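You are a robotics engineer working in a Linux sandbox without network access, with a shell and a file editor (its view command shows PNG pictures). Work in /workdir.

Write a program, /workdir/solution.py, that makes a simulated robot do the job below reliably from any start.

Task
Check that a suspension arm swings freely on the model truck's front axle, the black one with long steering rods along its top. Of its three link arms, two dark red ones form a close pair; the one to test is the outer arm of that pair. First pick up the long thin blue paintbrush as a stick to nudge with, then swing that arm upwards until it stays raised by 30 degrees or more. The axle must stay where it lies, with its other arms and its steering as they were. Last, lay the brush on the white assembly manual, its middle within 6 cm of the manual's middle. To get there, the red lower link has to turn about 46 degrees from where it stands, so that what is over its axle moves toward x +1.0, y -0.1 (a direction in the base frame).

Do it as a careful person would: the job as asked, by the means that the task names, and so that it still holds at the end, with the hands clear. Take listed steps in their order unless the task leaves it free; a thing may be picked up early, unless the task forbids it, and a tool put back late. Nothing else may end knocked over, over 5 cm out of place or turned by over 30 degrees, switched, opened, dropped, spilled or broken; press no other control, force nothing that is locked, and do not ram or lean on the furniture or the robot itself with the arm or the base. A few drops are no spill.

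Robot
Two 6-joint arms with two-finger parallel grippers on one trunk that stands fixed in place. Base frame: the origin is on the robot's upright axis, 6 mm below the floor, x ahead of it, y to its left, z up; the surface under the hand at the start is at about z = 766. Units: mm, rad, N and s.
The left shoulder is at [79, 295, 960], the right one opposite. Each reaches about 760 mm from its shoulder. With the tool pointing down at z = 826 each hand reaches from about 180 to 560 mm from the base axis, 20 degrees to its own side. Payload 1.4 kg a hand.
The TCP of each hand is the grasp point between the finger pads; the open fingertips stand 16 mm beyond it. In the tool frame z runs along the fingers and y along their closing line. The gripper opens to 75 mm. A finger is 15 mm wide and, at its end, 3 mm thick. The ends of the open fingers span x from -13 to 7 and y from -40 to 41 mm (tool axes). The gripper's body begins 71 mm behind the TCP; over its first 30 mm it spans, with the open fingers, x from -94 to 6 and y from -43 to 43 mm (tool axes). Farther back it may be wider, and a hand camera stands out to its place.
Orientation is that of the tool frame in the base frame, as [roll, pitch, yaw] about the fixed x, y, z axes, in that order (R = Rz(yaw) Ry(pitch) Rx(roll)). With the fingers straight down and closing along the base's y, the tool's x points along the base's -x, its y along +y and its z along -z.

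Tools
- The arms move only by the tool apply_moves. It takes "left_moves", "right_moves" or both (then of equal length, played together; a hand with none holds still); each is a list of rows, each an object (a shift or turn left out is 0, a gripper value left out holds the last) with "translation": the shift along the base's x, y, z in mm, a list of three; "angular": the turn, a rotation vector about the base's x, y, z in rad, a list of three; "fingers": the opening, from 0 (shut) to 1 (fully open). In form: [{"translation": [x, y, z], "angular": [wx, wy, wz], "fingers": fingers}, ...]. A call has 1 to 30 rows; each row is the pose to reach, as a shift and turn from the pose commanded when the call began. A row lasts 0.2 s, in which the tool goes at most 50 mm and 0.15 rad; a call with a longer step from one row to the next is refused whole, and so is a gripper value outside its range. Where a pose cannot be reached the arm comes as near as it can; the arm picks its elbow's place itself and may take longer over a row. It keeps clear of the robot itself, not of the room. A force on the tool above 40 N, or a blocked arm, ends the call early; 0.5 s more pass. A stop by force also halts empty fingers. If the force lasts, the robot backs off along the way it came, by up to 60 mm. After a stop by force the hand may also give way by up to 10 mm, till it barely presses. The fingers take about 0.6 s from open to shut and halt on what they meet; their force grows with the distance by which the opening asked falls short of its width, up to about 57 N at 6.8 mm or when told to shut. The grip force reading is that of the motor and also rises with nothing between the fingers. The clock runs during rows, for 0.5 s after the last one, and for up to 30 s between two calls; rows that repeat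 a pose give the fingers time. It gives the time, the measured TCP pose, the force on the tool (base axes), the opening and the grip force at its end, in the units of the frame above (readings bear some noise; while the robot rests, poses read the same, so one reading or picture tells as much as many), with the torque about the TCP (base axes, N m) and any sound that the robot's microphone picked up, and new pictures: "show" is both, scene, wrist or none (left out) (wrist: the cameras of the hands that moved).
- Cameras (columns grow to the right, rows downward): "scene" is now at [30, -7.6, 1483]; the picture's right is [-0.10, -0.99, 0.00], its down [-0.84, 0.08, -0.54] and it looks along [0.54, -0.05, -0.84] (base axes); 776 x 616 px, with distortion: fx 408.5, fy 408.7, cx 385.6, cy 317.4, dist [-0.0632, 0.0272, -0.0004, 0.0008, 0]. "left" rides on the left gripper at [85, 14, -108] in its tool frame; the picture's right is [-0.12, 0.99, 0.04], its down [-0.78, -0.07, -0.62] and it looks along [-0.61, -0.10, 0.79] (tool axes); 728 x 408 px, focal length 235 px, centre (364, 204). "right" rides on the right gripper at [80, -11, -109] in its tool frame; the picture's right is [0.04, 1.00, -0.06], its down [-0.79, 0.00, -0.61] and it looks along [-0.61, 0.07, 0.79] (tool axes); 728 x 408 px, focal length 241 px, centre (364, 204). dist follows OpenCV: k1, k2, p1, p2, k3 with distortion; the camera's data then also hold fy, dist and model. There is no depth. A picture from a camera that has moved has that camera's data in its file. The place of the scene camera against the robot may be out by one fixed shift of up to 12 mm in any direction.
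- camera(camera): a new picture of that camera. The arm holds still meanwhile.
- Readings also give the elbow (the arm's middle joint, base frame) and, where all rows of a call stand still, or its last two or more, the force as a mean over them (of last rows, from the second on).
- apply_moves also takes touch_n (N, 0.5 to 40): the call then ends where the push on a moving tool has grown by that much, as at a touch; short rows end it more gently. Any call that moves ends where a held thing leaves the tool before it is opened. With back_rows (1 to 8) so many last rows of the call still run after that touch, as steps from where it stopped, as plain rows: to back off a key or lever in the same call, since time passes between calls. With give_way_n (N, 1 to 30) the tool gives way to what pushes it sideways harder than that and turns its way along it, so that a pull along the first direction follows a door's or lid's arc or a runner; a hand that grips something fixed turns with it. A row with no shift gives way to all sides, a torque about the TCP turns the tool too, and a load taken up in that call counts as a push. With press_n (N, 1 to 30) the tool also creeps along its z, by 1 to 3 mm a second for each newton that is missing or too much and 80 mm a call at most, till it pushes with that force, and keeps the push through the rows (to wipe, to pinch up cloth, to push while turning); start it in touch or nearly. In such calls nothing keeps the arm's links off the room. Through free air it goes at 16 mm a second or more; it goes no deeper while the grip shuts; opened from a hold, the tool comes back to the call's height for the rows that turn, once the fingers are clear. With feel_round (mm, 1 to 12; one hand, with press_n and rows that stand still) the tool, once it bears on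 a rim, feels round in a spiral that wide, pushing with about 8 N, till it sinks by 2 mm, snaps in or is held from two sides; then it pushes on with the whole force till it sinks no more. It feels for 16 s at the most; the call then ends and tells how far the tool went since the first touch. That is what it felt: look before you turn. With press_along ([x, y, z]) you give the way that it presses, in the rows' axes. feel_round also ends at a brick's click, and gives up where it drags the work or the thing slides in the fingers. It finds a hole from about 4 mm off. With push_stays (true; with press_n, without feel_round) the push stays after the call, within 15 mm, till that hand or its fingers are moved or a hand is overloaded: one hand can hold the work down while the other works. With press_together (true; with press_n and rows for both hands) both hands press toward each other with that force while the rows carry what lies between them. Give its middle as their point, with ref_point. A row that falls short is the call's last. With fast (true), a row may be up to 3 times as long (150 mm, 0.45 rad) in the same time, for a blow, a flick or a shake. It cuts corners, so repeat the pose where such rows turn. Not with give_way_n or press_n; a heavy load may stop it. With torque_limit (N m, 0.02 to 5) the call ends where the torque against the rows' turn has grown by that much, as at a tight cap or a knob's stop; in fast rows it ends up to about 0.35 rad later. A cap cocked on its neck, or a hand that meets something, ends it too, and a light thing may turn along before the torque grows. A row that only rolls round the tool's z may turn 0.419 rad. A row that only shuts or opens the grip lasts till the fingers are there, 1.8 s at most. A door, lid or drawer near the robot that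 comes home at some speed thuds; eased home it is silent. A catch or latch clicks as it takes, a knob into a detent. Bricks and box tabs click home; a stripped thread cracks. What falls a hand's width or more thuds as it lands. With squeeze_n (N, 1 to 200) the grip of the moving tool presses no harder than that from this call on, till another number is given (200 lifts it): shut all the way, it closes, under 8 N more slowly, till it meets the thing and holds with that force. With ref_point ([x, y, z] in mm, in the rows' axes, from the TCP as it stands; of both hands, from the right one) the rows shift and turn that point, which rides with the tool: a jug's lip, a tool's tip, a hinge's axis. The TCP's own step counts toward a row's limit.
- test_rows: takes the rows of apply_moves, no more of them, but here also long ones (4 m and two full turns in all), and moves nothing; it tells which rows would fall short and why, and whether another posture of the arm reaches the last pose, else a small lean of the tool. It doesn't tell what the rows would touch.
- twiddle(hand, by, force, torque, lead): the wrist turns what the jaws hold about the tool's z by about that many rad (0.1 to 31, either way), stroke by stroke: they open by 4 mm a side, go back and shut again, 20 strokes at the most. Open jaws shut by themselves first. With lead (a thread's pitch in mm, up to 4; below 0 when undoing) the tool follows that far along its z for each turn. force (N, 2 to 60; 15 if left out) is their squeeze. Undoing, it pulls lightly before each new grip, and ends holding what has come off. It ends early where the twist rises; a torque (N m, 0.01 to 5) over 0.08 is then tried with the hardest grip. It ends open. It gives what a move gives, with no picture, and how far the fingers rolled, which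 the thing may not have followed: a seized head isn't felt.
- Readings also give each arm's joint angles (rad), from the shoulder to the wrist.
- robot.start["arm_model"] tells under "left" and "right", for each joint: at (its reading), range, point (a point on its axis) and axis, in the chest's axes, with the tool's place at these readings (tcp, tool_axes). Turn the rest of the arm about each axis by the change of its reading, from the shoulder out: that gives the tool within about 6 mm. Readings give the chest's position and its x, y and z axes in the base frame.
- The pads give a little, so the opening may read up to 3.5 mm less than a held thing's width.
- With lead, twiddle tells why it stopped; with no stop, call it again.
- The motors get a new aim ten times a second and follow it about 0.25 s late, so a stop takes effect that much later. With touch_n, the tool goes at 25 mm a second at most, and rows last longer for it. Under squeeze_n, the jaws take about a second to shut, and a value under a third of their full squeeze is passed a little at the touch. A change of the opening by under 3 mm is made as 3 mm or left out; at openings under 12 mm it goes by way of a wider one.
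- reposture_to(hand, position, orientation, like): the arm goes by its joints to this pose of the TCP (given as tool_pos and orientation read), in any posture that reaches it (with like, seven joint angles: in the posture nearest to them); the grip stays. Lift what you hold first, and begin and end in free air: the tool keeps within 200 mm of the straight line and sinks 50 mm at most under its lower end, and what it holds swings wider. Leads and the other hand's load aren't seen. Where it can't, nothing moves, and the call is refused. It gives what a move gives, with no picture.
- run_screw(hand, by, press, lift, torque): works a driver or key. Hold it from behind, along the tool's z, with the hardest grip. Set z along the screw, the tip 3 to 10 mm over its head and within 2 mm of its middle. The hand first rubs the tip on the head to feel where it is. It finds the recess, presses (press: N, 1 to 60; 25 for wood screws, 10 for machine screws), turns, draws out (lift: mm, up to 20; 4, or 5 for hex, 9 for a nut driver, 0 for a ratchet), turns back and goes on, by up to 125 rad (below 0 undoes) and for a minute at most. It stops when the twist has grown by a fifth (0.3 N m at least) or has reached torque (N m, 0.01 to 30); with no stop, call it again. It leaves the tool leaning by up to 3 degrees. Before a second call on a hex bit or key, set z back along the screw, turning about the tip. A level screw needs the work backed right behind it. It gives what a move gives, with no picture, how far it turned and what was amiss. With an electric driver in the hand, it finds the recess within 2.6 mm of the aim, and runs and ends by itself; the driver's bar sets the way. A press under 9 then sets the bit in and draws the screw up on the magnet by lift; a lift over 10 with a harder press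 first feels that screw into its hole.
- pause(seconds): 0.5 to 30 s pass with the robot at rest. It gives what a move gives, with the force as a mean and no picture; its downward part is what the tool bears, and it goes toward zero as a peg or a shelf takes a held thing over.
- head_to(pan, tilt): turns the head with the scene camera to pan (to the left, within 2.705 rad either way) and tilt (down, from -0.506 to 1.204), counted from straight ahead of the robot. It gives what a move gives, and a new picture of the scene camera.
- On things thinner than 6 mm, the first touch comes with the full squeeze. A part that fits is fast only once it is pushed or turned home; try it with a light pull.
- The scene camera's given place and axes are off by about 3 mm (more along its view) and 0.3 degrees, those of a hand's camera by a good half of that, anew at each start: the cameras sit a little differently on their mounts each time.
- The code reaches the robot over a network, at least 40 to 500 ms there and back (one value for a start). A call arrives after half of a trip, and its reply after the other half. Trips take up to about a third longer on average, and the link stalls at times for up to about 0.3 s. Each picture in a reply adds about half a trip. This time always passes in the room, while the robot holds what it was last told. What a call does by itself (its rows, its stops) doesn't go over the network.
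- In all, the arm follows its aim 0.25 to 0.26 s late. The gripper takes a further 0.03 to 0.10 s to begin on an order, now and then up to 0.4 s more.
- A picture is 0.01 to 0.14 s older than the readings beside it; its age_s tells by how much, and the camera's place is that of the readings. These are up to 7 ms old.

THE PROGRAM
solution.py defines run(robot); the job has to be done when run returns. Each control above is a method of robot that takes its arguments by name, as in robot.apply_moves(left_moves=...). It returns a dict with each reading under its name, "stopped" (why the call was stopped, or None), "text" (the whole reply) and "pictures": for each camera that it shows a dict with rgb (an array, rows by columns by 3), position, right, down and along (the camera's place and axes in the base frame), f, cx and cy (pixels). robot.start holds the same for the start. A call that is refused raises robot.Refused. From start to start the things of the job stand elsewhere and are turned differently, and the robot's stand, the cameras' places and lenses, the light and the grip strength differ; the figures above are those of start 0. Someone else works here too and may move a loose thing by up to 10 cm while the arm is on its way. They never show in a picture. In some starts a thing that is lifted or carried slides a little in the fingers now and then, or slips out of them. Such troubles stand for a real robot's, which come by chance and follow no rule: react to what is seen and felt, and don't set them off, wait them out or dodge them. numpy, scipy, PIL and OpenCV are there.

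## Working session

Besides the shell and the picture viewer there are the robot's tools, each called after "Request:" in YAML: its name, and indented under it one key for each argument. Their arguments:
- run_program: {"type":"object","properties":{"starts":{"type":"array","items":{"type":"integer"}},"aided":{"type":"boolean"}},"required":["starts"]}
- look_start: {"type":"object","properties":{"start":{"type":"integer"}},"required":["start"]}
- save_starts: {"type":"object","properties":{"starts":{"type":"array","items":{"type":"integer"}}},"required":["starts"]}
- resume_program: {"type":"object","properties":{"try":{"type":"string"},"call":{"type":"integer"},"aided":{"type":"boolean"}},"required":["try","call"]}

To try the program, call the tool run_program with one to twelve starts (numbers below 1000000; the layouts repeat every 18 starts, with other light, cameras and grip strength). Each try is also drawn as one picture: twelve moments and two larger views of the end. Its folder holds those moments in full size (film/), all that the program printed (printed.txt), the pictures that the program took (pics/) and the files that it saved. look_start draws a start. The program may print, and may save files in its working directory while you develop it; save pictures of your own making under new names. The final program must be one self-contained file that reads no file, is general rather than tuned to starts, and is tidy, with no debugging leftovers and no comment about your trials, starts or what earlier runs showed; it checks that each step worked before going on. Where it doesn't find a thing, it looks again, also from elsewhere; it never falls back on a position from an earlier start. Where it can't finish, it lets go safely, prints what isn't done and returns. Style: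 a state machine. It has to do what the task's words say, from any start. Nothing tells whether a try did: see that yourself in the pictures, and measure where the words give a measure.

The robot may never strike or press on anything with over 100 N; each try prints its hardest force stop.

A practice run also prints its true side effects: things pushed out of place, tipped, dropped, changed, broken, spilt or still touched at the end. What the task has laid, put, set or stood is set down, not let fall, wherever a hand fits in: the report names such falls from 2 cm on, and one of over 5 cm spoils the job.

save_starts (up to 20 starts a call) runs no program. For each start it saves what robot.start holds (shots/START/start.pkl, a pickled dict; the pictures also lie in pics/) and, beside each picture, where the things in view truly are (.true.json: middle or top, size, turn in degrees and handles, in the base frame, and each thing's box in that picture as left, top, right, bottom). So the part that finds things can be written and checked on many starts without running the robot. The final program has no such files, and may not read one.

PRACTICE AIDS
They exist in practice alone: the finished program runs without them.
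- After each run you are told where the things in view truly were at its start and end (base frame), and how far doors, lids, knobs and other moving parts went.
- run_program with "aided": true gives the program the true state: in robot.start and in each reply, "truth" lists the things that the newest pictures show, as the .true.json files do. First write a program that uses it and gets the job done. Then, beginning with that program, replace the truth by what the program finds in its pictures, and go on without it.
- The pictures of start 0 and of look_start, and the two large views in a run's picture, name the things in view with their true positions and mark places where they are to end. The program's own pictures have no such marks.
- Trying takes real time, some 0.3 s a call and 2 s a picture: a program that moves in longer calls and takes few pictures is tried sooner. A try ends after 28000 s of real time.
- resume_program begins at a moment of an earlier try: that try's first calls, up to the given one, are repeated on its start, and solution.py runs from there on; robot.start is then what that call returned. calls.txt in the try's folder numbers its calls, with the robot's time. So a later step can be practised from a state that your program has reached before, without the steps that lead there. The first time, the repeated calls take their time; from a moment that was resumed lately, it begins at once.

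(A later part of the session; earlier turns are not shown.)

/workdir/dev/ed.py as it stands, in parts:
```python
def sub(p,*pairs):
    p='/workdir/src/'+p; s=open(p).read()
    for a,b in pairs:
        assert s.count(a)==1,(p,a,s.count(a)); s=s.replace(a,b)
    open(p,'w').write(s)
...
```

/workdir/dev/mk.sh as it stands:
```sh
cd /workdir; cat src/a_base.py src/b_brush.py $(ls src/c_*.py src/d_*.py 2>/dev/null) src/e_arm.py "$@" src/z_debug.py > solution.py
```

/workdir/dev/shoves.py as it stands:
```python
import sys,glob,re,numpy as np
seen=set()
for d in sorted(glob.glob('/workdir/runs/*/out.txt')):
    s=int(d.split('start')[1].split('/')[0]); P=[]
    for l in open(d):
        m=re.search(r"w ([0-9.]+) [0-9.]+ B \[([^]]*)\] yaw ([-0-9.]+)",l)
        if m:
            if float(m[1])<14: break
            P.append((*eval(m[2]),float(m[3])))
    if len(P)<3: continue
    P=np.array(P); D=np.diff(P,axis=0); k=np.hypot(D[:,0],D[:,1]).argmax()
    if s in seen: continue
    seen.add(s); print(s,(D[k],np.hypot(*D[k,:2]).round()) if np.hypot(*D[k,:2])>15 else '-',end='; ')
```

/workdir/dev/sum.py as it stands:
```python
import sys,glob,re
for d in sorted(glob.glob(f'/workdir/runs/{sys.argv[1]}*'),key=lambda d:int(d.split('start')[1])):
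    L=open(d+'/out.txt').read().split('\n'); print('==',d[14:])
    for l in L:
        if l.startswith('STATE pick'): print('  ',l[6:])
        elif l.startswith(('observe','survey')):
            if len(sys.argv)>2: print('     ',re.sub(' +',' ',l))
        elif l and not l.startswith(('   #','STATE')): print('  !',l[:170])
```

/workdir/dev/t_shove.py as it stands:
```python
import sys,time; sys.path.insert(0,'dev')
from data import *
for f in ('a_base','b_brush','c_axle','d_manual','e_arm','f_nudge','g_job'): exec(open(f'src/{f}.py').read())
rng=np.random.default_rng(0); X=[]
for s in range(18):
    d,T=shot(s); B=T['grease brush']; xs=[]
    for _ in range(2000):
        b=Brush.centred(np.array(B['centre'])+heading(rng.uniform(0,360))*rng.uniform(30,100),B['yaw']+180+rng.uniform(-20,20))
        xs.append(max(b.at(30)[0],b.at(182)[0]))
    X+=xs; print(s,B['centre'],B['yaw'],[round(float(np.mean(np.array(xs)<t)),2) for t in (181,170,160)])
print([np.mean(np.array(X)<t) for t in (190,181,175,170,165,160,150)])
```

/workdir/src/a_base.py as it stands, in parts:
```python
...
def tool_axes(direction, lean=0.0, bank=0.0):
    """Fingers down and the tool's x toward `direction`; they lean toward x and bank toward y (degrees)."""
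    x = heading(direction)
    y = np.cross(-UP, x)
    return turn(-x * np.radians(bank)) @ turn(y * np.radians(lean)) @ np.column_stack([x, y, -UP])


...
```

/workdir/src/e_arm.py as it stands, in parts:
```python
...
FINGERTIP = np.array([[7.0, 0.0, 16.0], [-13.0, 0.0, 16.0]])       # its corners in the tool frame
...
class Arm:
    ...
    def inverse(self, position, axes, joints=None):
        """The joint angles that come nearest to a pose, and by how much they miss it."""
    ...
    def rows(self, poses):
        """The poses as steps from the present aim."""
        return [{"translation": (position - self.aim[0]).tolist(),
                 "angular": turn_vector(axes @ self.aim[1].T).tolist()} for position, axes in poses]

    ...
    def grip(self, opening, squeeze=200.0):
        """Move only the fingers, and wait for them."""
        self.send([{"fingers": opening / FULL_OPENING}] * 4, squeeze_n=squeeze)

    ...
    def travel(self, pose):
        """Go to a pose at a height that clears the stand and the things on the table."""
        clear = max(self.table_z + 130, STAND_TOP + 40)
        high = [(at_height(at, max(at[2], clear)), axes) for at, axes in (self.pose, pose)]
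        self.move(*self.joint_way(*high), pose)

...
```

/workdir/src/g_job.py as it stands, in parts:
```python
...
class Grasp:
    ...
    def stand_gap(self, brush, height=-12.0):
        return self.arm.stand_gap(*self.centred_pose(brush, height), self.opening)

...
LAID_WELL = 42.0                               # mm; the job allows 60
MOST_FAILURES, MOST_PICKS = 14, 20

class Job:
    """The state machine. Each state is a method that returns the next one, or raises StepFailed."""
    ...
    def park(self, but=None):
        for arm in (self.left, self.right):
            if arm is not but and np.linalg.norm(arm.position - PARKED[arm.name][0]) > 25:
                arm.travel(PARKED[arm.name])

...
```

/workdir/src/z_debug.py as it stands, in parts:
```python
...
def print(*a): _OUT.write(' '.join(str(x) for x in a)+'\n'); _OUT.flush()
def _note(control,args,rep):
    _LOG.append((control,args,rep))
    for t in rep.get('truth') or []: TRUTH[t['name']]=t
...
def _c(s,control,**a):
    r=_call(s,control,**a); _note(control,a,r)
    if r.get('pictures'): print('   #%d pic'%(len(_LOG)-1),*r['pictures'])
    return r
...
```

Request:
run_program:
  starts: [1011,1016]
  aided: true

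```text
start 1011: the program ran to its end; ended at 231 s after 128 calls; force stops 0; side effects: none; picture: runs/025_start1011/film.png
truly, at the start (base frame, mm): grease brush middle [226.0, 38.0, 767.0], turned 84.0 degrees; red lower link middle [461.0, 348.0, 770.0], turned to -0.8 degrees (shut 0.0, open 53.0); assembly manual middle [537.0, -153.0, 765.0], turned -172.0 degrees; red upper link middle [465.0, 323.0, 779.0], turned to -0.6 degrees (shut 0.0, open 55.0); front lower link middle [467.0, 287.0, 777.0], turned to -0.6 degrees (shut 0.0, open 45.0); drag link middle [533.0, 287.0, 811.0], turned to 0.4 degrees (shut 0.0, open -70.0); tie rod middle [537.0, 306.0, 806.0], turned to -0.0 degrees (shut 0.0, open 33.0); front axle middle [525.0, 307.0, 780.0], turned 91.0 degrees; right steering knuckle middle [529.0, 393.0, 783.0], turned to 0.0 degrees (shut 0.0, open 32.0); servo plug middle [451.0, 201.0, 766.0], turned -3.0 degrees; right front stub shaft middle [527.0, 409.0, 779.0], turned to 0.0 degrees (shut 0.0, open 360.0); link bracket middle [447.0, 56.0, 767.0], turned -49.0 degrees; left steering knuckle middle [531.0, 221.0, 783.0], turned to 0.0 degrees (shut 0.0, open 32.0); left front stub shaft middle [530.0, 205.0, 779.0], turned to 0.0 degrees (shut 0.0, open 360.0); servo lead middle [455.0, 144.0, 766.0]; loop strap length middle [514.0, 92.0, 818.0], turned to -0.0 degrees (shut 0.0, open 75.0)
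truly, at the end (base frame, mm): grease brush middle [531.0, -155.0, 772.0], turned -78.0 degrees; red lower link middle [478.0, 348.0, 808.0], turned to 48.0 degrees (shut 0.0, open 53.0); assembly manual middle [537.0, -153.0, 765.0], turned -172.0 degrees; steering wheel middle [488.0, -615.0, 909.0], turned to -0.0 degrees (shut 0.0, open 35.0); radio switch middle [522.0, -571.0, 948.0], turned to -24.0 degrees (shut -24.0, open 24.0); bind button middle [492.0, -462.0, 780.0], slid to -0.0 (shut 0.0, open 2.0); receiver box middle [488.0, -433.0, 788.0], turned -105.0 degrees; radio transmitter middle [533.0, -591.0, 869.0], turned -94.0 degrees; red upper link middle [465.0, 322.0, 779.0], turned to -0.9 degrees (shut 0.0, open 55.0); throttle trigger middle [531.0, -616.0, 864.0], turned to -0.0 degrees (shut 0.0, open 22.0); right front stub shaft middle [526.0, 409.0, 779.0], turned to 0.0 degrees (shut 0.0, open 360.0); right steering knuckle middle [527.0, 393.0, 783.0], turned to 0.1 degrees (shut 0.0, open 32.0); front lower link middle [467.0, 286.0, 776.0], turned to -0.9 degrees (shut 0.0, open 45.0); tool case middle [554.0, 502.0, 772.0], turned -79.0 degrees; tool case lid middle [553.0, 499.0, 767.0], turned to 0.2 degrees (shut 0.0, open 100.0); bit handle middle [552.0, 539.0, 780.0], turned 101.0 degrees
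truly, parts that move: red lower link turns from 0 (shut) to 53 (open) degrees: -0.8 at the start, -0.8 to 48 on the way, 48 at the end; red upper link turns from 0 (shut) to 55 (open) degrees: -0.6 at the start, -0.9 to -0.6 on the way, -0.9 at the end; front lower link turns from 0 (shut) to 45 (open) degrees: -0.6 at the start, -0.9 to -0.6 on the way, -0.9 at the end; drag link turns from 0 (shut) to -70 (open) degrees: 0.4 at the start, 0.4 to 0.6 on the way, 0.6 at the end; tie rod turns from 0 (shut) to 33 (open) degrees: -0 at the start, -0.1 to -0 on the way, -0.1 at the end; right steering knuckle turns from 0 (shut) to 32 (open) degrees: 0 at the start, 0 to 0.1 on the way, 0.1 at the end; right front stub shaft turns from 0 (shut) to 360 (open) degrees: 0 at the start, 0 to 0 on the way, 0 at the end; left steering knuckle turns from 0 (shut) to 32 (open) degrees: 0 at the start, 0 to 0.1 on the way, 0.1 at the end

start 1016: the program ran to its end; ended at 166 s after 84 calls; force stops 0; side effects: none; picture: runs/025_start1016/film.png
truly, at the start (base frame, mm): grease brush middle [284.0, 146.0, 759.0], turned -91.0 degrees; red lower link middle [480.0, 299.0, 762.0], turned to -0.8 degrees (shut 0.0, open 53.0); assembly manual middle [488.0, -201.0, 757.0], turned -107.0 degrees; red upper link middle [483.0, 273.0, 772.0], turned to -0.6 degrees (shut 0.0, open 55.0); front lower link middle [483.0, 237.0, 769.0], turned to -0.6 degrees (shut 0.0, open 45.0); hex bit middle [470.0, 419.0, 767.0], turned 59.0 degrees; hex bit middle [475.0, 429.0, 767.0], turned 59.0 degrees; hex bit middle [480.0, 440.0, 767.0], turned 59.0 degrees; drag link middle [550.0, 234.0, 803.0], turned to 0.4 degrees (shut 0.0, open -70.0); tie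 rod middle [554.0, 252.0, 798.0], turned to -0.0 degrees (shut 0.0, open 33.0); servo lead middle [534.0, 59.0, 759.0]; link bracket middle [537.0, -40.0, 759.0], turned -51.0 degrees; hex bit middle [488.0, 448.0, 767.0], turned 59.0 degrees; right steering knuckle middle [550.0, 340.0, 775.0], turned to 0.0 degrees (shut 0.0, open 32.0); front axle middle [542.0, 254.0, 772.0], turned 88.0 degrees; tool case middle [473.0, 477.0, 763.0], turned -121.0 degrees
truly, at the end (base frame, mm): grease brush middle [493.0, -196.0, 764.0], turned 163.0 degrees; red lower link middle [498.0, 298.0, 801.0], turned to 48.6 degrees (shut 0.0, open 53.0); assembly manual middle [488.0, -201.0, 757.0], turned -107.0 degrees; steering wheel middle [419.0, -679.0, 901.0], turned to -0.0 degrees (shut 0.0, open 35.0); tool case middle [473.0, 477.0, 763.0], turned -121.0 degrees; hex bit middle [470.0, 419.0, 767.0], turned 59.0 degrees; tool case lid middle [471.0, 475.0, 759.0], turned to 0.2 degrees (shut 0.0, open 100.0); hex bit middle [475.0, 429.0, 767.0], turned 59.0 degrees; hex bit middle [480.0, 440.0, 767.0], turned 59.0 degrees; hex bit middle [488.0, 448.0, 767.0], turned 59.0 degrees; hex bit middle [493.0, 459.0, 767.0], turned 59.0 degrees; bit handle middle [495.0, 503.0, 770.0], turned 59.0 degrees; hex bit middle [500.0, 468.0, 767.0], turned 59.0 degrees; radio transmitter middle [469.0, -674.0, 862.0], turned -117.0 degrees; receiver box middle [507.0, -482.0, 780.0], turned -88.0 degrees; red upper link middle [483.0, 273.0, 771.0], turned to -0.9 degrees (shut 0.0, open 55.0)
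truly, parts that move: red lower link turns from 0 (shut) to 53 (open) degrees: -0.8 at the start, -0.8 to 48.6 on the way, 48.6 at the end; red upper link turns from 0 (shut) to 55 (open) degrees: -0.6 at the start, -0.9 to -0.6 on the way, -0.9 at the end; front lower link turns from 0 (shut) to 45 (open) degrees: -0.6 at the start, -0.9 to -0.6 on the way, -0.9 at the end; drag link turns from 0 (shut) to -70 (open) degrees: 0.4 at the start, 0.4 to 0.6 on the way, 0.6 at the end; tie rod turns from 0 (shut) to 33 (open) degrees: -0 at the start, -0.1 to -0 on the way, -0.1 at the end; right steering knuckle turns from 0 (shut) to 32 (open) degrees: 0 at the start, 0 to 0.1 on the way, 0.1 at the end; tool case lid turns from 0 (shut) to 100 (open) degrees: 0.2 at the start, 0.2 to 0.2 on the way, 0.2 at the end; upper case spine turns from 0 (shut) to 100 (open) degrees: 0.2 at the start, 0.2 to 0.2 on the way, 0.2 at the end
```

```bash
cd /workdir && python dev/sum.py 025; head -24 runs/025_start1011/out.txt | cut -c1-260; cat dev/y_test.py | head -40; cat dev/replay.py
```

```text
== 025_start1011
   pick_up right d118 True lean 0 0 op36  brush [215.5  39.1 768.7] 83
   pick_up left d140 True lean 0 0 op36  brush [226.7 198.2 769.4] -48
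   pick_up left d66 True lean 20 0.0 op36 stick brush [272.4 140.  768.1] -68
  ! pick_up: the left arm was stopped: stopped in row 5 (left hand): the held thing left the tool; the commanded pose is now the measured one
   pick_up left d66 True lean 20 0.0 op36 stick brush [261.4 138.8 768.1] -68
   pick_up right d118 False lean 0 0 op36  brush [274.2   5.7 768.1] -77
  ! Done: the arm stays raised by 49 degrees, and the brush lies 5 mm from the manual's middle.
== 025_start1016
   pick_up left d77 True lean 20 0.0 op36 stick brush [283.7 147.5 768.7] -90
   pick_up right d118 False lean 0 0 op36  brush [293.1  23.7 760.8] -79
  ! Done: the arm stays raised by 46 degrees, and the brush lies 8 mm from the manual's middle.
STATE look_round
   #1 l t 2.4 at [268.5 469.1 980.2] err [-1.5 -0.9  0.2] [ 0.2 -0.   0.2] F [0.0, 0.0, -2.2] w 74.9 0.0 B [226.0, 38.0, 767.0] yaw 84.0 z [762.0, 771.0] L -0.8 [512.0, 346.0, 769.0] -0.01
   #2 r t 6.8 at [ 267.6 -470.7  980.5] err [-2.4 -0.7  0.5] [-0.2 -0.2  0.2] F [0.7, -0.3, -1.6] w 74.9 0.0 B [226.0, 38.0, 767.0] yaw 84.0 z [762.0, 771.0] L -0.8 [512.0, 346.0, 769.0] -0.01
   #3 pic scene
STATE pick_up right d118 True lean 0 0 op36  brush [215.5  39.1 768.7] 83
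   #5 r t 16.4 at [211.7  36.3 847.7] err [-3.3  0.7 -2.3] [-0.1  0.5 -0.1] F [0.3, 0.3, 1.1] w 36.0 0.0 B [226.0, 38.0, 767.0] yaw 84.0 z [762.0, 771.0] L -0.8 [512.0, 346.0, 769.0] -0.01
   #6 pic right
   #7 r t 18.1 at [220.2  54.9 811. ] err [-0.2  4.9  3. ] [ 0.7 -0.3  0.1] F [0.0, 0.9, 0.1] w 36.0 0.0 B [259.0, -35.0, 767.0] yaw 81.0 z [762.0, 771.0] L -0.8 [512.0, 346.0, 769.0] -0.01
   #8 pic right
   #9 r t 19.9 at [265.2  39.  847.5] err [-0.7 -2.6 -2.5] [-0.9  0.4 -0.2] F [-0.5, -1.6, -1.1] w 36.0 0.0 B [259.0, -35.0, 767.0] yaw 81.0 z [762.0, 771.0] L -0.8 [512.0, 346.0, 769.0] -0.01
   #10 pic right
   #11 r t 21.4 at [264.9  42.4 811.5] err [0.9 0.5 3.5] [ 0.2 -0.1 -0.1] F [-0.1, -0.2, 2.0] w 36.0 0.1 B [259.0, -35.0, 767.0] yaw 81.0 z [762.0, 771.0] L -0.8 [512.0, 346.0, 769.0] -0.01
   #12 pic right
   #13 r t 23.6 at [263.5  41.9 781.4] err [ 0.2 -0.1 13.4] [ 0.2 -0.1 -0.1] F [-0.2, -0.5, 7.7] w 36.0 0.0 B [259.0, -35.0, 767.0] yaw 81.0 z [762.0, 771.0] L -0.8 [512.0, 346.0, 769.0] -0.01
   #14 pic right
   #15 r t 24.9 at [263.3  42.  781.7] err [-0.2  0.1  8.3] [0. 0. 0.] F [1.0, 0.4, 6.0] w 36.0 0.1 B [259.0, -35.0, 767.0] yaw 81.0 z [762.0, 771.0] L -0.8 [512.0, 346.0, 769.0] -0.01
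   #17 r t 28.1 at [252.6  42.6 816.3] err [-0.7 -0.4 -4.9] [-0.3  0.3  0.3] F [0.3, 0.8, -2.0] w 5.6 57.5 B [246.0, -34.0, 801.0] yaw 82.0 z [795.0, 807.0] L -0.8 [512.0, 346.0, 769.0] -0.01
STATE put_down
   #19 r t 35.7 at [283.1 141.8 822.9] err [ 0.3 -0.9  1.5] [ 0.1 -0.2  0.2] F [-4.7, -6.4, -0.6] w 5.6 57.2 B [238.0, 194.0, 800.0] yaw -49.0 z [788.0, 811.0] L -0.8 [512.0, 346.0, 769.0] -0.01
   #20 r t 38.0 at [281.7 149.  784.5] err [-1.1  6.3 11.1] [ 2.1  0.6 -0. ] F [-1.2, -2.0, 4.8] w 5.6 56.8 B [235.0, 202.0, 767.0] yaw -49.0 z [761.0, 772.0] L -0.8 [512.0, 346.0, 769.0] -0.01
   #21 r t 39.0 at [280.7 149.6 785.8] err [-1.   0.6  0.3] [ 0.3  0.1 -0. ] F [3.0, 5.2, -0.3] w 5.6 56.9 B [235.0, 202.0, 767.0] yaw -49.0 z [761.0, 772.0] L -0.8 [512.0, 346.0, 769.0] -0.01
   #23 r t 42.6 at [281.5 148.5 840.6] err [ 0.  -0.9 -5.2] [-0.4 -0.   0. ] F [0.5, 0.2, -1.8] w 23.8 0.1 B [235.0, 202.0, 767.0] yaw -49.0 z [762.0, 771.0] L -0.8 [512.0, 346.0, 769.0] -0.01
STATE look_round
   #24 r t 48.9 at [ 270.8 -470.9  978.1] err [ 0.8 -0.9 -1.9] [-0.4  0.3  0.2] F [2.2, 0.1, -0.7] w 23.8 0.0 B [235.0, 202.0, 767.0] yaw -49.0 z [762.0, 771.0] L -0.8 [512.0, 346.0, 769.0] -0.01

def _scenario(robot):
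    m=[t for t in robot.start['truth'] if t['name']=='assembly manual'][0]['centre']
    return {(464,-162):'A',(488,-201):'B',(547,-231):'C',(537,-230):'D',(519,-239):'E'}.get((int(m[0]),int(m[1])))
_run2=run
def run(robot):
    global places_on_manual, find_brush, carrying_grasps, RAISE_TO
    S=_scenario(robot); n=[0]; print('scenario',S)
    if S=='A':
        f=places_on_manual
        def places_on_manual(arm,manual):
            n[0]+=1
            return f(arm,replace(manual,middle=manual.middle+[-30,-65,0]) if n[0]==1 else manual)
    if S=='B':
        g=Job.raise_link
        def raise_link(s):
            g(s); s.failures=99; raise StepFailed('forced')
        Job.raise_link=raise_link
    if S=='C':
        h=find_brush
        def find_brush(*a,**k):
            n[0]+=1; r=h(*a,**k)
            if n[0]<=8: print('view',n[0],r and r.middle,r and azimuth(r.along)); return None
            return r
    if S=='D':
        c=carrying_grasps
        def carrying_grasps(arms): return [o for o in c(arms) if o[0].opening==NARROW_OPENING]
    if S=='E':
        RAISE_TO=14.0; a=Nudge.attempt
        def attempt(s):
            global RAISE_TO
            try: a(s)
            finally: RAISE_TO=46.0
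        Nudge.attempt=attempt
    _run2(robot)
"""python dev/replay.py RUN...: replays logged replies through that run's own program, dumping the vision calls' inputs to runs/X/cases.pkl"""
import sys,pickle,glob,types,os
def replay(d):
    src=open(d+'/solution.py').read().split('# ---- development hooks')[0]
    M=types.ModuleType('sol'); sys.modules['sol']=M; M.print=lambda *a:None; exec(src,M.__dict__)
    LOG=pickle.load(open(d+'/log.pkl','rb')); st={'i':0}; T={}; cases=[]
    class R:
        class Refused(Exception): pass
        start=LOG[0][2]
        def __getattr__(s,n):
            def f(**k):
                st['i']+=1; c,a,r=LOG[st['i']]; assert c==n
                for t in r.get('truth') or []: T[t['name']]=t
                return r
            return f
    def hook(name):
        f=getattr(M,name)
        def g(*a,**k):
            top=not st.get('in'); st['in']=True
            aa=[dict(x.__dict__) if hasattr(x,'__dict__') else x for x in a]
            aa[0]['rgb']=aa[0]['rgb'].astype('uint8')
            r=f(*a,**k)
            if top:
                st['in']=False
                cases.append(dict(i=st['i'],f=name,a=aa,k=k,r=dict(r.__dict__) if hasattr(r,'__dict__') else r,B=T.get('grease brush'),L=T.get('red lower link')))
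            return r
        setattr(M,name,g)
    for n in ('measure_axle','fit_axle','held_point'): hook(n)
    M.run(R()); pickle.dump(cases,open(d+'/cases.pkl','wb')); print(d,len(cases))
for p in sys.argv[1:]:
    for d in sorted(glob.glob(f'/workdir/runs/{p}*')): replay(d)
```

Request:
resume_program:
  try: "024_start1011"
  call: 9
  aided: true

```text
start 1011: the program crashed; ended at 24 s after 0 calls; force stops 0; side effects: none; picture: runs/026_start1011/film.png
truly, at the start (base frame, mm): grease brush middle [226.0, 38.0, 767.0], turned 84.0 degrees; red lower link middle [461.0, 348.0, 770.0], turned to -0.8 degrees (shut 0.0, open 53.0); assembly manual middle [537.0, -153.0, 765.0], turned -172.0 degrees; red upper link middle [465.0, 323.0, 779.0], turned to -0.6 degrees (shut 0.0, open 55.0); front lower link middle [467.0, 287.0, 777.0], turned to -0.6 degrees (shut 0.0, open 45.0); drag link middle [533.0, 287.0, 811.0], turned to 0.4 degrees (shut 0.0, open -70.0); tie rod middle [537.0, 306.0, 806.0], turned to -0.0 degrees (shut 0.0, open 33.0); front axle middle [525.0, 307.0, 780.0], turned 91.0 degrees; right steering knuckle middle [529.0, 393.0, 783.0], turned to 0.0 degrees (shut 0.0, open 32.0); servo plug middle [451.0, 201.0, 766.0], turned -3.0 degrees; right front stub shaft middle [527.0, 409.0, 779.0], turned to 0.0 degrees (shut 0.0, open 360.0); link bracket middle [447.0, 56.0, 767.0], turned -49.0 degrees; left steering knuckle middle [531.0, 221.0, 783.0], turned to 0.0 degrees (shut 0.0, open 32.0); left front stub shaft middle [530.0, 205.0, 779.0], turned to 0.0 degrees (shut 0.0, open 360.0); servo lead middle [455.0, 144.0, 766.0]; loop strap length middle [514.0, 92.0, 818.0], turned to -0.0 degrees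 (shut 0.0, open 75.0)
truly, at the end (base frame, mm): red lower link middle [461.0, 348.0, 770.0], turned to -0.8 degrees (shut 0.0, open 53.0); assembly manual middle [537.0, -153.0, 765.0], turned -172.0 degrees; steering wheel middle [488.0, -615.0, 909.0], turned to -0.0 degrees (shut 0.0, open 35.0); radio switch middle [522.0, -571.0, 948.0], turned to -24.0 degrees (shut -24.0, open 24.0); bind button middle [492.0, -462.0, 780.0], slid to -0.0 (shut 0.0, open 2.0); receiver box middle [488.0, -433.0, 788.0], turned -105.0 degrees; red upper link middle [465.0, 323.0, 779.0], turned to -0.6 degrees (shut 0.0, open 55.0); radio transmitter middle [533.0, -591.0, 869.0], turned -94.0 degrees; throttle trigger middle [531.0, -616.0, 864.0], turned to -0.0 degrees (shut 0.0, open 22.0); right front stub shaft middle [527.0, 409.0, 779.0], turned to 0.0 degrees (shut 0.0, open 360.0); right steering knuckle middle [529.0, 393.0, 783.0], turned to 0.0 degrees (shut 0.0, open 32.0); front lower link middle [467.0, 287.0, 777.0], turned to -0.6 degrees (shut 0.0, open 45.0); tool case middle [554.0, 502.0, 772.0], turned -79.0 degrees; tool case lid middle [553.0, 499.0, 767.0], turned to 0.2 degrees (shut 0.0, open 100.0); bit handle middle [552.0, 539.0, 780.0], turned 101.0 degrees; upper case spine middle [541.0, 572.0, 770.0], turned to 0.2 degrees (shut 0.0, open 100.0)
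truly, parts that move: red lower link turns from 0 (shut) to 53 (open) degrees: -0.8 at the start, -0.8 to -0.8 on the way, -0.8 at the end; red upper link turns from 0 (shut) to 55 (open) degrees: -0.6 at the start, -0.6 to -0.6 on the way, -0.6 at the end; front lower link turns from 0 (shut) to 45 (open) degrees: -0.6 at the start, -0.6 to -0.6 on the way, -0.6 at the end; drag link turns from 0 (shut) to -70 (open) degrees: 0.4 at the start, 0.4 to 0.4 on the way, 0.4 at the end; tie rod turns from 0 (shut) to 33 (open) degrees: -0 at the start, -0 to -0 on the way, -0 at the end; right steering knuckle turns from 0 (shut) to 32 (open) degrees: 0 at the start, 0 to 0 on the way, 0 at the end; right front stub shaft turns from 0 (shut) to 360 (open) degrees: 0 at the start, 0 to 0 on the way, 0 at the end; left steering knuckle turns from 0 (shut) to 32 (open) degrees: 0 at the start, 0 to 0 on the way, 0 at the end
Traceback (most recent call last):
  File "solution.py", line 1381, in run
    try: _run(robot)
         ~~~~^^^^^^^
  File "solution.py", line 1356, in run
    Job(robot).run()
    ~~~^^^^^^^
  File "solution.py", line 1129, in __init__
    self.rig = Rig(robot)
               ~~~^^^^^^^
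  File "solution.py", line 1371, in _i
    def _i(s,robot): _note('start',{},robot.start); _init(s,robot)
                                                    ~~~~~^^^^^^^^^
  File "solution.py", line 731, in __init__
    self.left, self.right = Arm(self, "left"), Arm(self, "right")
                            ~~~^^^^^^^^^^^^^^
  File "solution.py", line 569, in __init__
    self.mount = Camera(start["pictures"][name]).in_frame(*self.pose)
                        ~~~~~~~~~~~~~~~~~^^^^^^
KeyError: 'left'
```

```bash
cd /workdir && python - <<'E'
import sys; sys.path.insert(0,'dev')
from ed import *
sub('z_debug.py',("def _i(s,robot): _note('start',{},robot.start); _init(s,robot)",
"""def _i(s,robot):
    for n in ('left','right'):
        if n not in robot.start['pictures']: robot.start['pictures'][n]=robot.camera(camera=n)['pictures'][n]
    _note('start',{},robot.start); _init(s,robot)"""),
("    if r.get('pictures'): print(","    if 'out of reach' in r['text']: print('   TEXT',[l for l in r['text'].split('\\n') if 'reach' in l])\n    if r.get('pictures'): print("))
E
bash dev/mk.sh src/f_nudge.py src/g_job.py; sed -i 's/^MOST_FAILURES, MOST_PICKS = 14, 20/MOST_FAILURES, MOST_PICKS = 4, 20/' solution.py
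```

```text
(no output)
```

Request:
resume_program:
  try: "024_start1011"
  call: 9
  aided: true

```text
start 1011: the program ran to its end; ended at 152 s after 46 calls; force stops 0; side effects: none; picture: runs/027_start1011/film.png
truly, at the start (base frame, mm): grease brush middle [226.0, 38.0, 767.0], turned 84.0 degrees; red lower link middle [461.0, 348.0, 770.0], turned to -0.8 degrees (shut 0.0, open 53.0); assembly manual middle [537.0, -153.0, 765.0], turned -172.0 degrees; red upper link middle [465.0, 323.0, 779.0], turned to -0.6 degrees (shut 0.0, open 55.0); front lower link middle [467.0, 287.0, 777.0], turned to -0.6 degrees (shut 0.0, open 45.0); drag link middle [533.0, 287.0, 811.0], turned to 0.4 degrees (shut 0.0, open -70.0); tie rod middle [537.0, 306.0, 806.0], turned to -0.0 degrees (shut 0.0, open 33.0); front axle middle [525.0, 307.0, 780.0], turned 91.0 degrees; right steering knuckle middle [529.0, 393.0, 783.0], turned to 0.0 degrees (shut 0.0, open 32.0); servo plug middle [451.0, 201.0, 766.0], turned -3.0 degrees; right front stub shaft middle [527.0, 409.0, 779.0], turned to 0.0 degrees (shut 0.0, open 360.0); link bracket middle [447.0, 56.0, 767.0], turned -49.0 degrees; left steering knuckle middle [531.0, 221.0, 783.0], turned to 0.0 degrees (shut 0.0, open 32.0); left front stub shaft middle [530.0, 205.0, 779.0], turned to 0.0 degrees (shut 0.0, open 360.0); servo lead middle [455.0, 144.0, 766.0]; loop strap length middle [514.0, 92.0, 818.0], turned to -0.0 degrees (shut 0.0, open 75.0)
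truly, at the end (base frame, mm): grease brush middle [174.0, 77.0, 766.0], turned 90.0 degrees; red lower link middle [461.0, 348.0, 770.0], turned to -0.8 degrees (shut 0.0, open 53.0); assembly manual middle [537.0, -153.0, 765.0], turned -172.0 degrees; steering wheel middle [488.0, -615.0, 909.0], turned to -0.0 degrees (shut 0.0, open 35.0); radio switch middle [522.0, -571.0, 948.0], turned to -24.0 degrees (shut -24.0, open 24.0); bind button middle [492.0, -462.0, 780.0], slid to -0.0 (shut 0.0, open 2.0); receiver box middle [488.0, -433.0, 788.0], turned -105.0 degrees; red upper link middle [465.0, 323.0, 779.0], turned to -0.6 degrees (shut 0.0, open 55.0); radio transmitter middle [533.0, -591.0, 869.0], turned -94.0 degrees; right steering knuckle middle [529.0, 393.0, 783.0], turned to 0.0 degrees (shut 0.0, open 32.0); front lower link middle [467.0, 287.0, 777.0], turned to -0.6 degrees (shut 0.0, open 45.0); tool case middle [554.0, 502.0, 772.0], turned -79.0 degrees; tool case lid middle [553.0, 499.0, 767.0], turned to 0.2 degrees (shut 0.0, open 100.0); bit handle middle [552.0, 539.0, 780.0], turned 101.0 degrees; upper case spine middle [541.0, 572.0, 770.0], turned to 0.2 degrees (shut 0.0, open 100.0); tie rod middle [537.0, 306.0, 806.0], turned to -0.0 degrees (shut 0.0, open 33.0)
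truly, parts that move: red lower link turns from 0 (shut) to 53 (open) degrees: -0.8 at the start, -0.8 to -0.8 on the way, -0.8 at the end; red upper link turns from 0 (shut) to 55 (open) degrees: -0.6 at the start, -0.6 to -0.6 on the way, -0.6 at the end; front lower link turns from 0 (shut) to 45 (open) degrees: -0.6 at the start, -0.6 to -0.6 on the way, -0.6 at the end; drag link turns from 0 (shut) to -70 (open) degrees: 0.4 at the start, 0.4 to 0.4 on the way, 0.4 at the end; tie rod turns from 0 (shut) to 33 (open) degrees: -0 at the start, -0 to -0 on the way, -0 at the end; right steering knuckle turns from 0 (shut) to 32 (open) degrees: 0 at the start, 0 to 0 on the way, 0 at the end; right front stub shaft turns from 0 (shut) to 360 (open) degrees: 0 at the start, 0 to 0 on the way, 0 at the end; left steering knuckle turns from 0 (shut) to 32 (open) degrees: 0 at the start, 0 to 0 on the way, 0 at the end
```

```bash
cd /workdir && cut -c1-420 runs/027_start1011/out.txt | sed 's/ z \[.*L -0.8.*//' | head -90
```

```text
STATE look_round
   #1 pic scene
   #2 pic scene
   #3 pic scene
   #4 pic scene
   #6 l t 37.3 at [291.2 122.7 912. ] err [1.2 2.7 2. ] [-0.9  0.5 -0.2] F [0.2, 0.3, 1.6] w 17.8 0.1 B [174.0, 77.0, 766.0] yaw 90.0
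   #7 pic left
   #8 l t 42.7 at [271.6 473.4 981.6] err [1.6 3.4 1.6] [0.1 0.2 0.1] F [1.4, 0.3, 1.3] w 17.8 0.2 B [174.0, 77.0, 766.0] yaw 90.0
STATE pick_up left d118 False lean 0 -26 op18  brush [170.9  87.8 768.7] 90
   TEXT ["left hand out of reach, approached as far as the arm can: row 23 (row 23: the arm would meet the robot's body; short by 18.0 mm and 0.0 rad)"]
   #10 l t 50.3 at [182.6 105.  871.4] err [ 1.6  2.8 23. ] [-0.  -0.7 -0.1] F [1.2, 0.1, 1.5] w 17.8 0.0 B [174.0, 77.0, 766.0] yaw 90.0
pick_up: the left arm was stopped: out of reach
STATE recover
STATE look_round
   #11 l t 55.5 at [266.1 472.3 976. ] err [-3.9  2.3 -4. ] [-0.9  0.2  0.1] F [-3.2, -2.9, -2.0] w 17.8 0.0 B [174.0, 77.0, 766.0] yaw 90.0
   #12 pic scene
   #13 pic scene
   #14 pic scene
   #15 pic scene
   #17 l t 68.1 at [288.4 122.6 906.2] err [-1.6  2.6 -3.8] [ 0.7  0.1 -0.3] F [-0.8, 0.3, 1.7] w 17.8 0.0 B [174.0, 77.0, 766.0] yaw 90.0
   #18 pic left
   #19 l t 73.5 at [270.9 468.3 978.1] err [ 0.9 -1.7 -1.9] [-0.2  0.   0.1] F [-3.0, -2.2, -2.4] w 17.8 0.1 B [174.0, 77.0, 766.0] yaw 90.0
STATE pick_up right d118 True lean 0 26 op18  brush [171.4  87.3 768.7] 90
   TEXT ["right hand out of reach, approached as far as the arm can: row 27 (row 27: the arm would meet the robot's body; short by 28.0 mm and 0.0 rad)"]
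   #21 r t 82.2 at [178.6  88.  876. ] err [-2.4  4.3 27.6] [0.6 0.4 0.2] F [0.4, 0.4, 1.9] w 18.2 0.0 B [174.0, 77.0, 766.0] yaw 90.0
pick_up: the right arm was stopped: out of reach
STATE recover
STATE look_round
   #22 r t 88.2 at [ 270.1 -469.2  976.5] err [ 0.1  0.8 -3.5] [ 1.1  0.6 -0.6] F [3.5, -2.1, 0.9] w 18.2 0.1 B [174.0, 77.0, 766.0] yaw 90.0
   #23 pic scene
   #24 pic scene
   #25 pic scene
   #26 pic scene
   #28 l t 101.0 at [287.9 119.1 905.1] err [-2.1 -0.9 -4.9] [ 0.6  0.5 -0. ] F [0.4, -1.0, 0.3] w 17.8 0.0 B [174.0, 77.0, 766.0] yaw 90.0
   #29 pic left
   #30 l t 106.4 at [268.6 471.2 983.1] err [-1.4  1.2  3.1] [ 0.3 -0.2  0. ] F [-1.8, -1.2, -0.9] w 17.8 0.0 B [174.0, 77.0, 766.0] yaw 90.0
STATE pick_up left d118 False lean 0 -26 op18  brush [171.2  87.  768.7] 90
   TEXT ["left hand out of reach, approached as far as the arm can: row 23 (row 23: the arm would meet the robot's body; short by 21.0 mm and 0.0 rad)"]
   #32 l t 114.2 at [183.8 102.2 870.1] err [ 2.8  0.7 21.7] [-0.3 -0.1 -0.3] F [-0.3, -0.3, 2.2] w 17.8 0.0 B [174.0, 77.0, 766.0] yaw 90.0
pick_up: the left arm was stopped: out of reach
STATE recover
STATE look_round
   #33 l t 119.5 at [265.9 470.4 977. ] err [-4.1  0.4 -3. ] [-1.2  0.   0.1] F [-2.6, -1.6, -0.9] w 17.8 0.1 B [174.0, 77.0, 766.0] yaw 90.0
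   #34 pic scene
   #35 pic scene
   #36 pic scene
   #37 pic scene
   #39 l t 132.1 at [285.3 120.7 903.7] err [-4.7  0.7 -6.3] [ 0.9  0.7 -0.4] F [-0.6, 0.9, 2.5] w 17.8 0.0 B [174.0, 77.0, 766.0] yaw 90.0
   #40 pic left
   #41 l t 137.5 at [268.7 469.4 979.9] err [-1.3 -0.6 -0.1] [-0.5 -0.4  0. ] F [-2.8, -2.4, -1.2] w 17.8 0.0 B [174.0, 77.0, 766.0] yaw 90.0
STATE pick_up right d118 True lean 0 26 op18  brush [171.4  87.8 768.7] 90
   TEXT ["right hand out of reach, approached as far as the arm can: row 26 (row 26: the arm would meet the robot's body; short by 6.0 mm and 0.0 rad)"]
   #43 r t 145.7 at [179.8  84.  875.5] err [-1.2 -0.2 27.1] [-0.4  0.2  0.4] F [2.3, 4.4, 1.7] w 18.2 0.1 B [174.0, 77.0, 766.0] yaw 90.0
pick_up: the right arm was stopped: out of reach
STATE give_up
   #44 r t 151.7 at [ 267.5 -467.6  972.6] err [-2.5  2.4 -7.4] [ 0.8  0.1 -0.3] F [2.1, -0.3, 1.6] w 18.2 0.1 B [174.0, 77.0, 766.0] yaw 90.0
Not done: the outer red arm is not raised by 30 degrees.
Not done: the brush does not lie on the manual.
```

```bash
cd /workdir && python dev/t_shove.py; python dev/shoves.py; echo; grep -m3 -n "B \[" runs/*start75/out.txt | cut -c1-200; grep "B \[" runs/*start75/out.txt | tail -1 | cut -c1-260
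cat > dev/exp6.py <<'E'
def run(robot):
    import pickle
    J=Job(robot); out=[]
    for L,y,d0 in ((J.left,80,90),(J.right,40,270)):
        J.park(L)
        def jroom(p,R):
            q,miss=L.inverse(p,R); free=np.minimum(q-L.limits[:,0],L.limits[:,1]-q)
            return -1 if miss>1 else np.delete(free,2).min()
        def P(x,y,R,h): return np.array([x,y,764+h-(FINGERTIP@R[2]).min()]),R
        L.travel(P(300,y,tool_axes(d0),90))
        for op in (0,18,36):
            L.grip(op)
            for bank,h in itertools.product((10,26,40,55),(-8,70)):
                b=-bank*np.sign(np.sin(np.radians(d0))); R=tool_axes(d0,0,b)
                jr=min(jroom(*P(x,y,R,h)) for x in (170,240,300))
                def ok(x):
                    t=robot.test_rows(**{L.name+'_moves':L.rows([P(300,y,R,90),P(300,y,R,h),P(x,y,R,h)])})['text']
                    return 'every row is in reach' in t,t
                lo,hi=156,220; last=''
                for _ in range(7):
                    m=(lo+hi)/2; g,t=ok(m)
                    if g: hi=m
                    else: lo=m; last=t
                out.append((y,d0,0,b,h,op,hi,P(hi,y,R,h),last))
                print(L.name,'op',op,'bank',b,'h',h,'x',hi,'gap %.1f'%L.stand_gap(*P(hi,y,R,h),op),'jr %.2f'%jr,'body' in last)
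    print(last)
    pickle.dump((out,L.mount.position),open('keep.pkl','wb'))
E
bash dev/mk.sh src/f_nudge.py src/g_job.py dev/exp6.py
```

```text
0 [238.0, -121.0, 771.0] -77.0 [0.07, 0.04, 0.01]
1 [280.0, -164.0, 764.0] -98.0 [0.0, 0.0, 0.0]
2 [254.0, 111.0, 762.0] -111.0 [0.01, 0.0, 0.0]
3 [226.0, 38.0, 767.0] 84.0 [0.14, 0.08, 0.04]
4 [369.0, 27.0, 763.0] 116.0 [0.0, 0.0, 0.0]
5 [259.0, -84.0, 760.0] -127.0 [0.0, 0.0, 0.0]
6 [351.0, 73.0, 760.0] 26.0 [0.0, 0.0, 0.0]
7 [183.0, 44.0, 757.0] 113.0 [0.27, 0.2, 0.15]
8 [284.0, 146.0, 759.0] -90.0 [0.0, 0.0, 0.0]
9 [351.0, -34.0, 773.0] -99.0 [0.0, 0.0, 0.0]
10 [349.0, 65.0, 774.0] 140.0 [0.0, 0.0, 0.0]
11 [342.0, -108.0, 773.0] -123.0 [0.0, 0.0, 0.0]
12 [305.0, 2.0, 765.0] 176.0 [0.0, 0.0, 0.0]
13 [238.0, -38.0, 770.0] -163.0 [0.0, 0.0, 0.0]
14 [238.0, -77.0, 762.0] -99.0 [0.07, 0.03, 0.02]
15 [276.0, 24.0, 758.0] 82.0 [0.0, 0.0, 0.0]
16 [243.0, 57.0, 771.0] -49.0 [0.0, 0.0, 0.0]
17 [329.0, -52.0, 766.0] -103.0 [0.0, 0.0, 0.0]
[np.float64(0.04402777777777778), np.float64(0.03169444444444444), np.float64(0.02475), np.float64(0.019583333333333335), np.float64(0.01597222222222222), np.float64(0.012472222222222223), np.float64(0.007472222222222222)]
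10 -; 14 -; 16 -; 9 -; 13 -; 2 (array([-43.,  70.,   0., -10.]), np.float64(82.0)); 7 -; 72 -; 73 -; 75 (array([-67.,  16.,   0.,  16.]), np.float64(69.0)); 76 (array([18., 47.,  0., -3.]), np.float64(50.0)); 77 (array([-25.,  56.,  -1.,  -7.]), np.float64(61.0)); 78 (array([-52.,  65.,   0.,  22.]), np.float64(83.0)); 83 (array([-43.,  47.,  -1., -14.]), np.float64(64.0)); 74 -; 80 -; 81 -; 82 (array([-56., -57.,   0.,  21.]), np.float64(80.0)); 79 (array([ 18.,   7.,  -1., -10.]), np.float64(19.0)); 84 (array([-75., -34.,   0.,   3.]), np.float64(82.0)); 85 -; 86 -; 87 (array([ 79.,  49.,   0., -11.]), np.float64(93.0)); 88 (array([58.,  0.,  0.,  4.]), np.float64(58.0)); 89 -; 101 -; 90 -; 91 -; 96 -; 1011 (array([ 33., -73.,   0.,  -3.]), np.float64(80.0)); 1016 (array([ 67., -54.,   0.,  11.]), np.float64(86.0)); 
runs/017_start75/out.txt:2:   #1 l t 2.5 at [269.1 473.2 978.2] err [-0.9  3.2 -1.8] [ 0.2  0.1 -0.1] F [-2.5, -2.9, -1.4] w 75.0 0.1 B [226.0, 38.0, 767.0] yaw 84.0 z [762.0, 771.0] L -0.8 [512.0, 34
runs/017_start75/out.txt:3:   #2 r t 7.4 at [ 267.  -471.6  978.3] err [-3.  -1.6 -1.7] [-0.2  0.5 -0. ] F [3.1, -2.3, 0.8] w 75.0 0.0 B [226.0, 38.0, 767.0] yaw 84.0 z [762.0, 771.0] L -0.8 [512.0, 3
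runs/017_start75/out.txt:6:   #5 l t 17.8 at [228.4  48.8 849.2] err [-1.7 -1.  -0.8] [-0.1  0.2  0. ] F [-0.8, -0.3, 1.5] w 36.0 0.0 B [226.0, 38.0, 767.0] yaw 84.0 z [762.0, 771.0] L -0.8 [512.0, 34
runs/018_start75/out.txt:2:   #1 l t 2.5 at [269.1 473.2 978.2] err [-0.9  3.2 -1.8] [ 0.2  0.1 -0.1] F [-2.5, -2.9, -1.4] w 75.0 0.1 B [226.0, 38.0, 767.0] yaw 84.0 z [762.0, 771.0] L -0.8 [512.0, 34
runs/018_start75/out.txt:3:   #2 r t 7.4 at [ 267.  -471.6  978.3] err [-3.  -1.6 -1.7] [-0.2  0.5 -0. ] F [3.1, -2.3, 0.8] w 75.0 0.0 B [226.0, 38.0, 767.0] yaw 84.0 z [762.0, 771.0] L -0.8 [512.0, 3
runs/018_start75/out.txt:6:   #5 l t 18.1 at [228.4  48.7 849.8] err [-1.7 -1.1 -0.2] [-0.2  0.4 -0.2] F [-1.0, -0.5, 1.6] w 36.0 0.0 B [226.0, 38.0, 767.0] yaw 84.0 z [762.0, 771.0] L -0.8 [512.0, 34
runs/018_start75/out.txt:   #92 l t 185.2 at [270.4 469.1 979.8] err [ 0.4 -0.9 -0.2] [-0.1 -0.  -0.2] F [3.2, 1.3, 1.9] w 75.0 0.1 B [542.0, -158.0, 772.0] yaw -81.0 z [767.0, 777.0] L 44.8 [511.0, 346.0, 769.0] -0.03
```

Request:
resume_program:
  try: "024_start1011"
  call: 9
  aided: true

```text
start 1011: the program ran to its end; ended at 91 s after 347 calls; force stops 0; side effects: none; picture: runs/028_start1011/film.png
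truly, at the start (base frame, mm): grease brush middle [226.0, 38.0, 767.0], turned 84.0 degrees; red lower link middle [461.0, 348.0, 770.0], turned to -0.8 degrees (shut 0.0, open 53.0); assembly manual middle [537.0, -153.0, 765.0], turned -172.0 degrees; red upper link middle [465.0, 323.0, 779.0], turned to -0.6 degrees (shut 0.0, open 55.0); front lower link middle [467.0, 287.0, 777.0], turned to -0.6 degrees (shut 0.0, open 45.0); drag link middle [533.0, 287.0, 811.0], turned to 0.4 degrees (shut 0.0, open -70.0); tie rod middle [537.0, 306.0, 806.0], turned to -0.0 degrees (shut 0.0, open 33.0); front axle middle [525.0, 307.0, 780.0], turned 91.0 degrees; right steering knuckle middle [529.0, 393.0, 783.0], turned to 0.0 degrees (shut 0.0, open 32.0); servo plug middle [451.0, 201.0, 766.0], turned -3.0 degrees; right front stub shaft middle [527.0, 409.0, 779.0], turned to 0.0 degrees (shut 0.0, open 360.0); link bracket middle [447.0, 56.0, 767.0], turned -49.0 degrees; left steering knuckle middle [531.0, 221.0, 783.0], turned to 0.0 degrees (shut 0.0, open 32.0); left front stub shaft middle [530.0, 205.0, 779.0], turned to 0.0 degrees (shut 0.0, open 360.0); servo lead middle [455.0, 144.0, 766.0]; loop strap length middle [514.0, 92.0, 818.0], turned to -0.0 degrees (shut 0.0, open 75.0)
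truly, at the end (base frame, mm): grease brush middle [174.0, 77.0, 766.0], turned 90.0 degrees; red lower link middle [461.0, 348.0, 770.0], turned to -0.8 degrees (shut 0.0, open 53.0); assembly manual middle [537.0, -153.0, 765.0], turned -172.0 degrees; link bracket middle [447.0, 56.0, 767.0], turned -49.0 degrees; servo lead middle [455.0, 144.0, 766.0]; loop strap length middle [511.0, 97.0, 813.0], turned to -0.0 degrees (shut 0.0, open 75.0); loop strap length middle [508.0, 99.0, 804.0], turned to -0.1 degrees (shut 0.0, open 75.0); loop strap length middle [514.0, 92.0, 818.0], turned to -0.0 degrees (shut 0.0, open 75.0); loop strap length middle [507.0, 99.0, 794.0], turned to -0.1 degrees (shut 0.0, open 75.0); loop strap length middle [518.0, 85.0, 819.0], turned to -0.0 degrees (shut 0.0, open 75.0); loop strap length middle [521.0, 76.0, 815.0], turned to -0.0 degrees (shut 0.0, open 75.0); loop strap length middle [507.0, 99.0, 782.0], turned to -0.0 degrees (shut 0.0, open 75.0); loop strap middle [525.0, 64.0, 808.0], turned to -0.0 degrees (shut 0.0, open 75.0); servo plug middle [451.0, 201.0, 766.0], turned -3.0 degrees; battery tray middle [517.0, 112.0, 785.0], turned -110.0 degrees; hook strap length middle [548.0, 82.0, 794.0], turned to -0.0 degrees (shut 0.0, open 75.0)
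truly, parts that move: red lower link turns from 0 (shut) to 53 (open) degrees: -0.8 at the start, -0.8 to -0.8 on the way, -0.8 at the end; red upper link turns from 0 (shut) to 55 (open) degrees: -0.6 at the start, -0.6 to -0.6 on the way, -0.6 at the end; front lower link turns from 0 (shut) to 45 (open) degrees: -0.6 at the start, -0.6 to -0.6 on the way, -0.6 at the end; drag link turns from 0 (shut) to -70 (open) degrees: 0.4 at the start, 0.4 to 0.4 on the way, 0.4 at the end; tie rod turns from 0 (shut) to 33 (open) degrees: -0 at the start, -0 to -0 on the way, -0 at the end; right steering knuckle turns from 0 (shut) to 32 (open) degrees: 0 at the start, 0 to 0 on the way, 0 at the end; right front stub shaft turns from 0 (shut) to 360 (open) degrees: 0 at the start, 0 to 0 on the way, 0 at the end; left steering knuckle turns from 0 (shut) to 32 (open) degrees: 0 at the start, 0 to 0 on the way, 0 at the end
```

```bash
cd /workdir && grep -v "^   #" runs/028_start1011/out.txt | cut -c1-400
```

```text
left op 0 bank -10.0 h -8 x 190.5 gap -7.2 jr 0.74 True
left op 0 bank -10.0 h 70 x 166.0 gap -5.3 jr 0.49 True
left op 0 bank -26.0 h -8 x 167.0 gap -11.0 jr 0.43 True
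left op 0 bank -26.0 h 70 x 169.0 gap -2.9 jr 0.20 True
left op 0 bank -40.0 h -8 x 220 gap 47.7 jr 0.12 False
left op 0 bank -40.0 h 70 x 220 gap 47.7 jr -1.00 False
left op 0 bank -55.0 h -8 x 220 gap 47.4 jr -1.00 False
left op 0 bank -55.0 h 70 x 220 gap 47.4 jr -1.00 False
left op 18 bank -10.0 h -8 x 190.5 gap -7.2 jr 0.74 True
left op 18 bank -10.0 h 70 x 176.0 gap -4.2 jr 0.49 True
left op 18 bank -26.0 h -8 x 171.0 gap -9.0 jr 0.43 True
left op 18 bank -26.0 h 70 x 178.0 gap -2.0 jr 0.20 True
left op 18 bank -40.0 h -8 x 220 gap 40.8 jr 0.12 False
left op 18 bank -40.0 h 70 x 220 gap 40.8 jr -1.00 False
left op 18 bank -55.0 h -8 x 220 gap 42.2 jr -1.00 False
left op 18 bank -55.0 h 70 x 220 gap 42.2 jr -1.00 False
left op 36 bank -10.0 h -8 x 193.5 gap -5.5 jr 0.74 True
left op 36 bank -10.0 h 70 x 185.0 gap -4.1 jr 0.49 True
left op 36 bank -26.0 h -8 x 179.5 gap -8.6 jr 0.43 True
left op 36 bank -26.0 h 70 x 186.5 gap -1.6 jr 0.20 True
left op 36 bank -40.0 h -8 x 220 gap 33.9 jr 0.12 False
left op 36 bank -40.0 h 70 x 220 gap 33.9 jr -1.00 False
left op 36 bank -55.0 h -8 x 220 gap 37.0 jr -1.00 False
left op 36 bank -55.0 h 70 x 220 gap 37.0 jr -1.00 False
right op 0 bank 10.0 h -8 x 192.5 gap -5.2 jr 0.48 True
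right op 0 bank 10.0 h 70 x 169.5 gap -1.8 jr 0.25 True
right op 0 bank 26.0 h -8 x 220 gap 42.0 jr 0.12 False
right op 0 bank 26.0 h 70 x 220 gap 48.1 jr -1.00 False
right op 0 bank 40.0 h -8 x 220 gap 47.7 jr -1.00 False
right op 0 bank 40.0 h 70 x 220 gap 47.7 jr -1.00 False
right op 0 bank 55.0 h -8 x 220 gap 47.4 jr -1.00 False
right op 0 bank 55.0 h 70 x 220 gap 47.4 jr -1.00 False
right op 18 bank 10.0 h -8 x 192.5 gap -5.2 jr 0.48 True
right op 18 bank 10.0 h 70 x 179.5 gap -0.7 jr 0.25 True
right op 18 bank 26.0 h -8 x 220 gap 40.0 jr 0.12 False
right op 18 bank 26.0 h 70 x 220 gap 40.0 jr -1.00 False
right op 18 bank 40.0 h -8 x 220 gap 40.8 jr -1.00 False
right op 18 bank 40.0 h 70 x 220 gap 40.8 jr -1.00 False
right op 18 bank 55.0 h -8 x 220 gap 42.2 jr -1.00 False
right op 18 bank 55.0 h 70 x 220 gap 42.2 jr -1.00 False
right op 36 bank 10.0 h -8 x 196.0 gap -3.0 jr 0.48 True
right op 36 bank 10.0 h 70 x 189.5 gap 0.4 jr 0.25 True
right op 36 bank 26.0 h -8 x 220 gap 31.9 jr 0.12 False
right op 36 bank 26.0 h 70 x 220 gap 31.9 jr -1.00 False
right op 36 bank 40.0 h -8 x 220 gap 33.9 jr -1.00 False
right op 36 bank 40.0 h 70 x 220 gap 33.9 jr -1.00 False
right op 36 bank 55.0 h -8 x 220 gap 37.0 jr -1.00 False
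right op 36 bank 55.0 h 70 x 220 gap 37.0 jr -1.00 False
right hand would fall short: row 1, 2, 3 (row 1: joint 4 at its end (1 is at the shoulder); short by 4.0 mm and 0.611 rad; no clear posture reaches the last pose from here; it does with the tool turned by [0.14, 0.0, -0.209] rad about the base axes)
```

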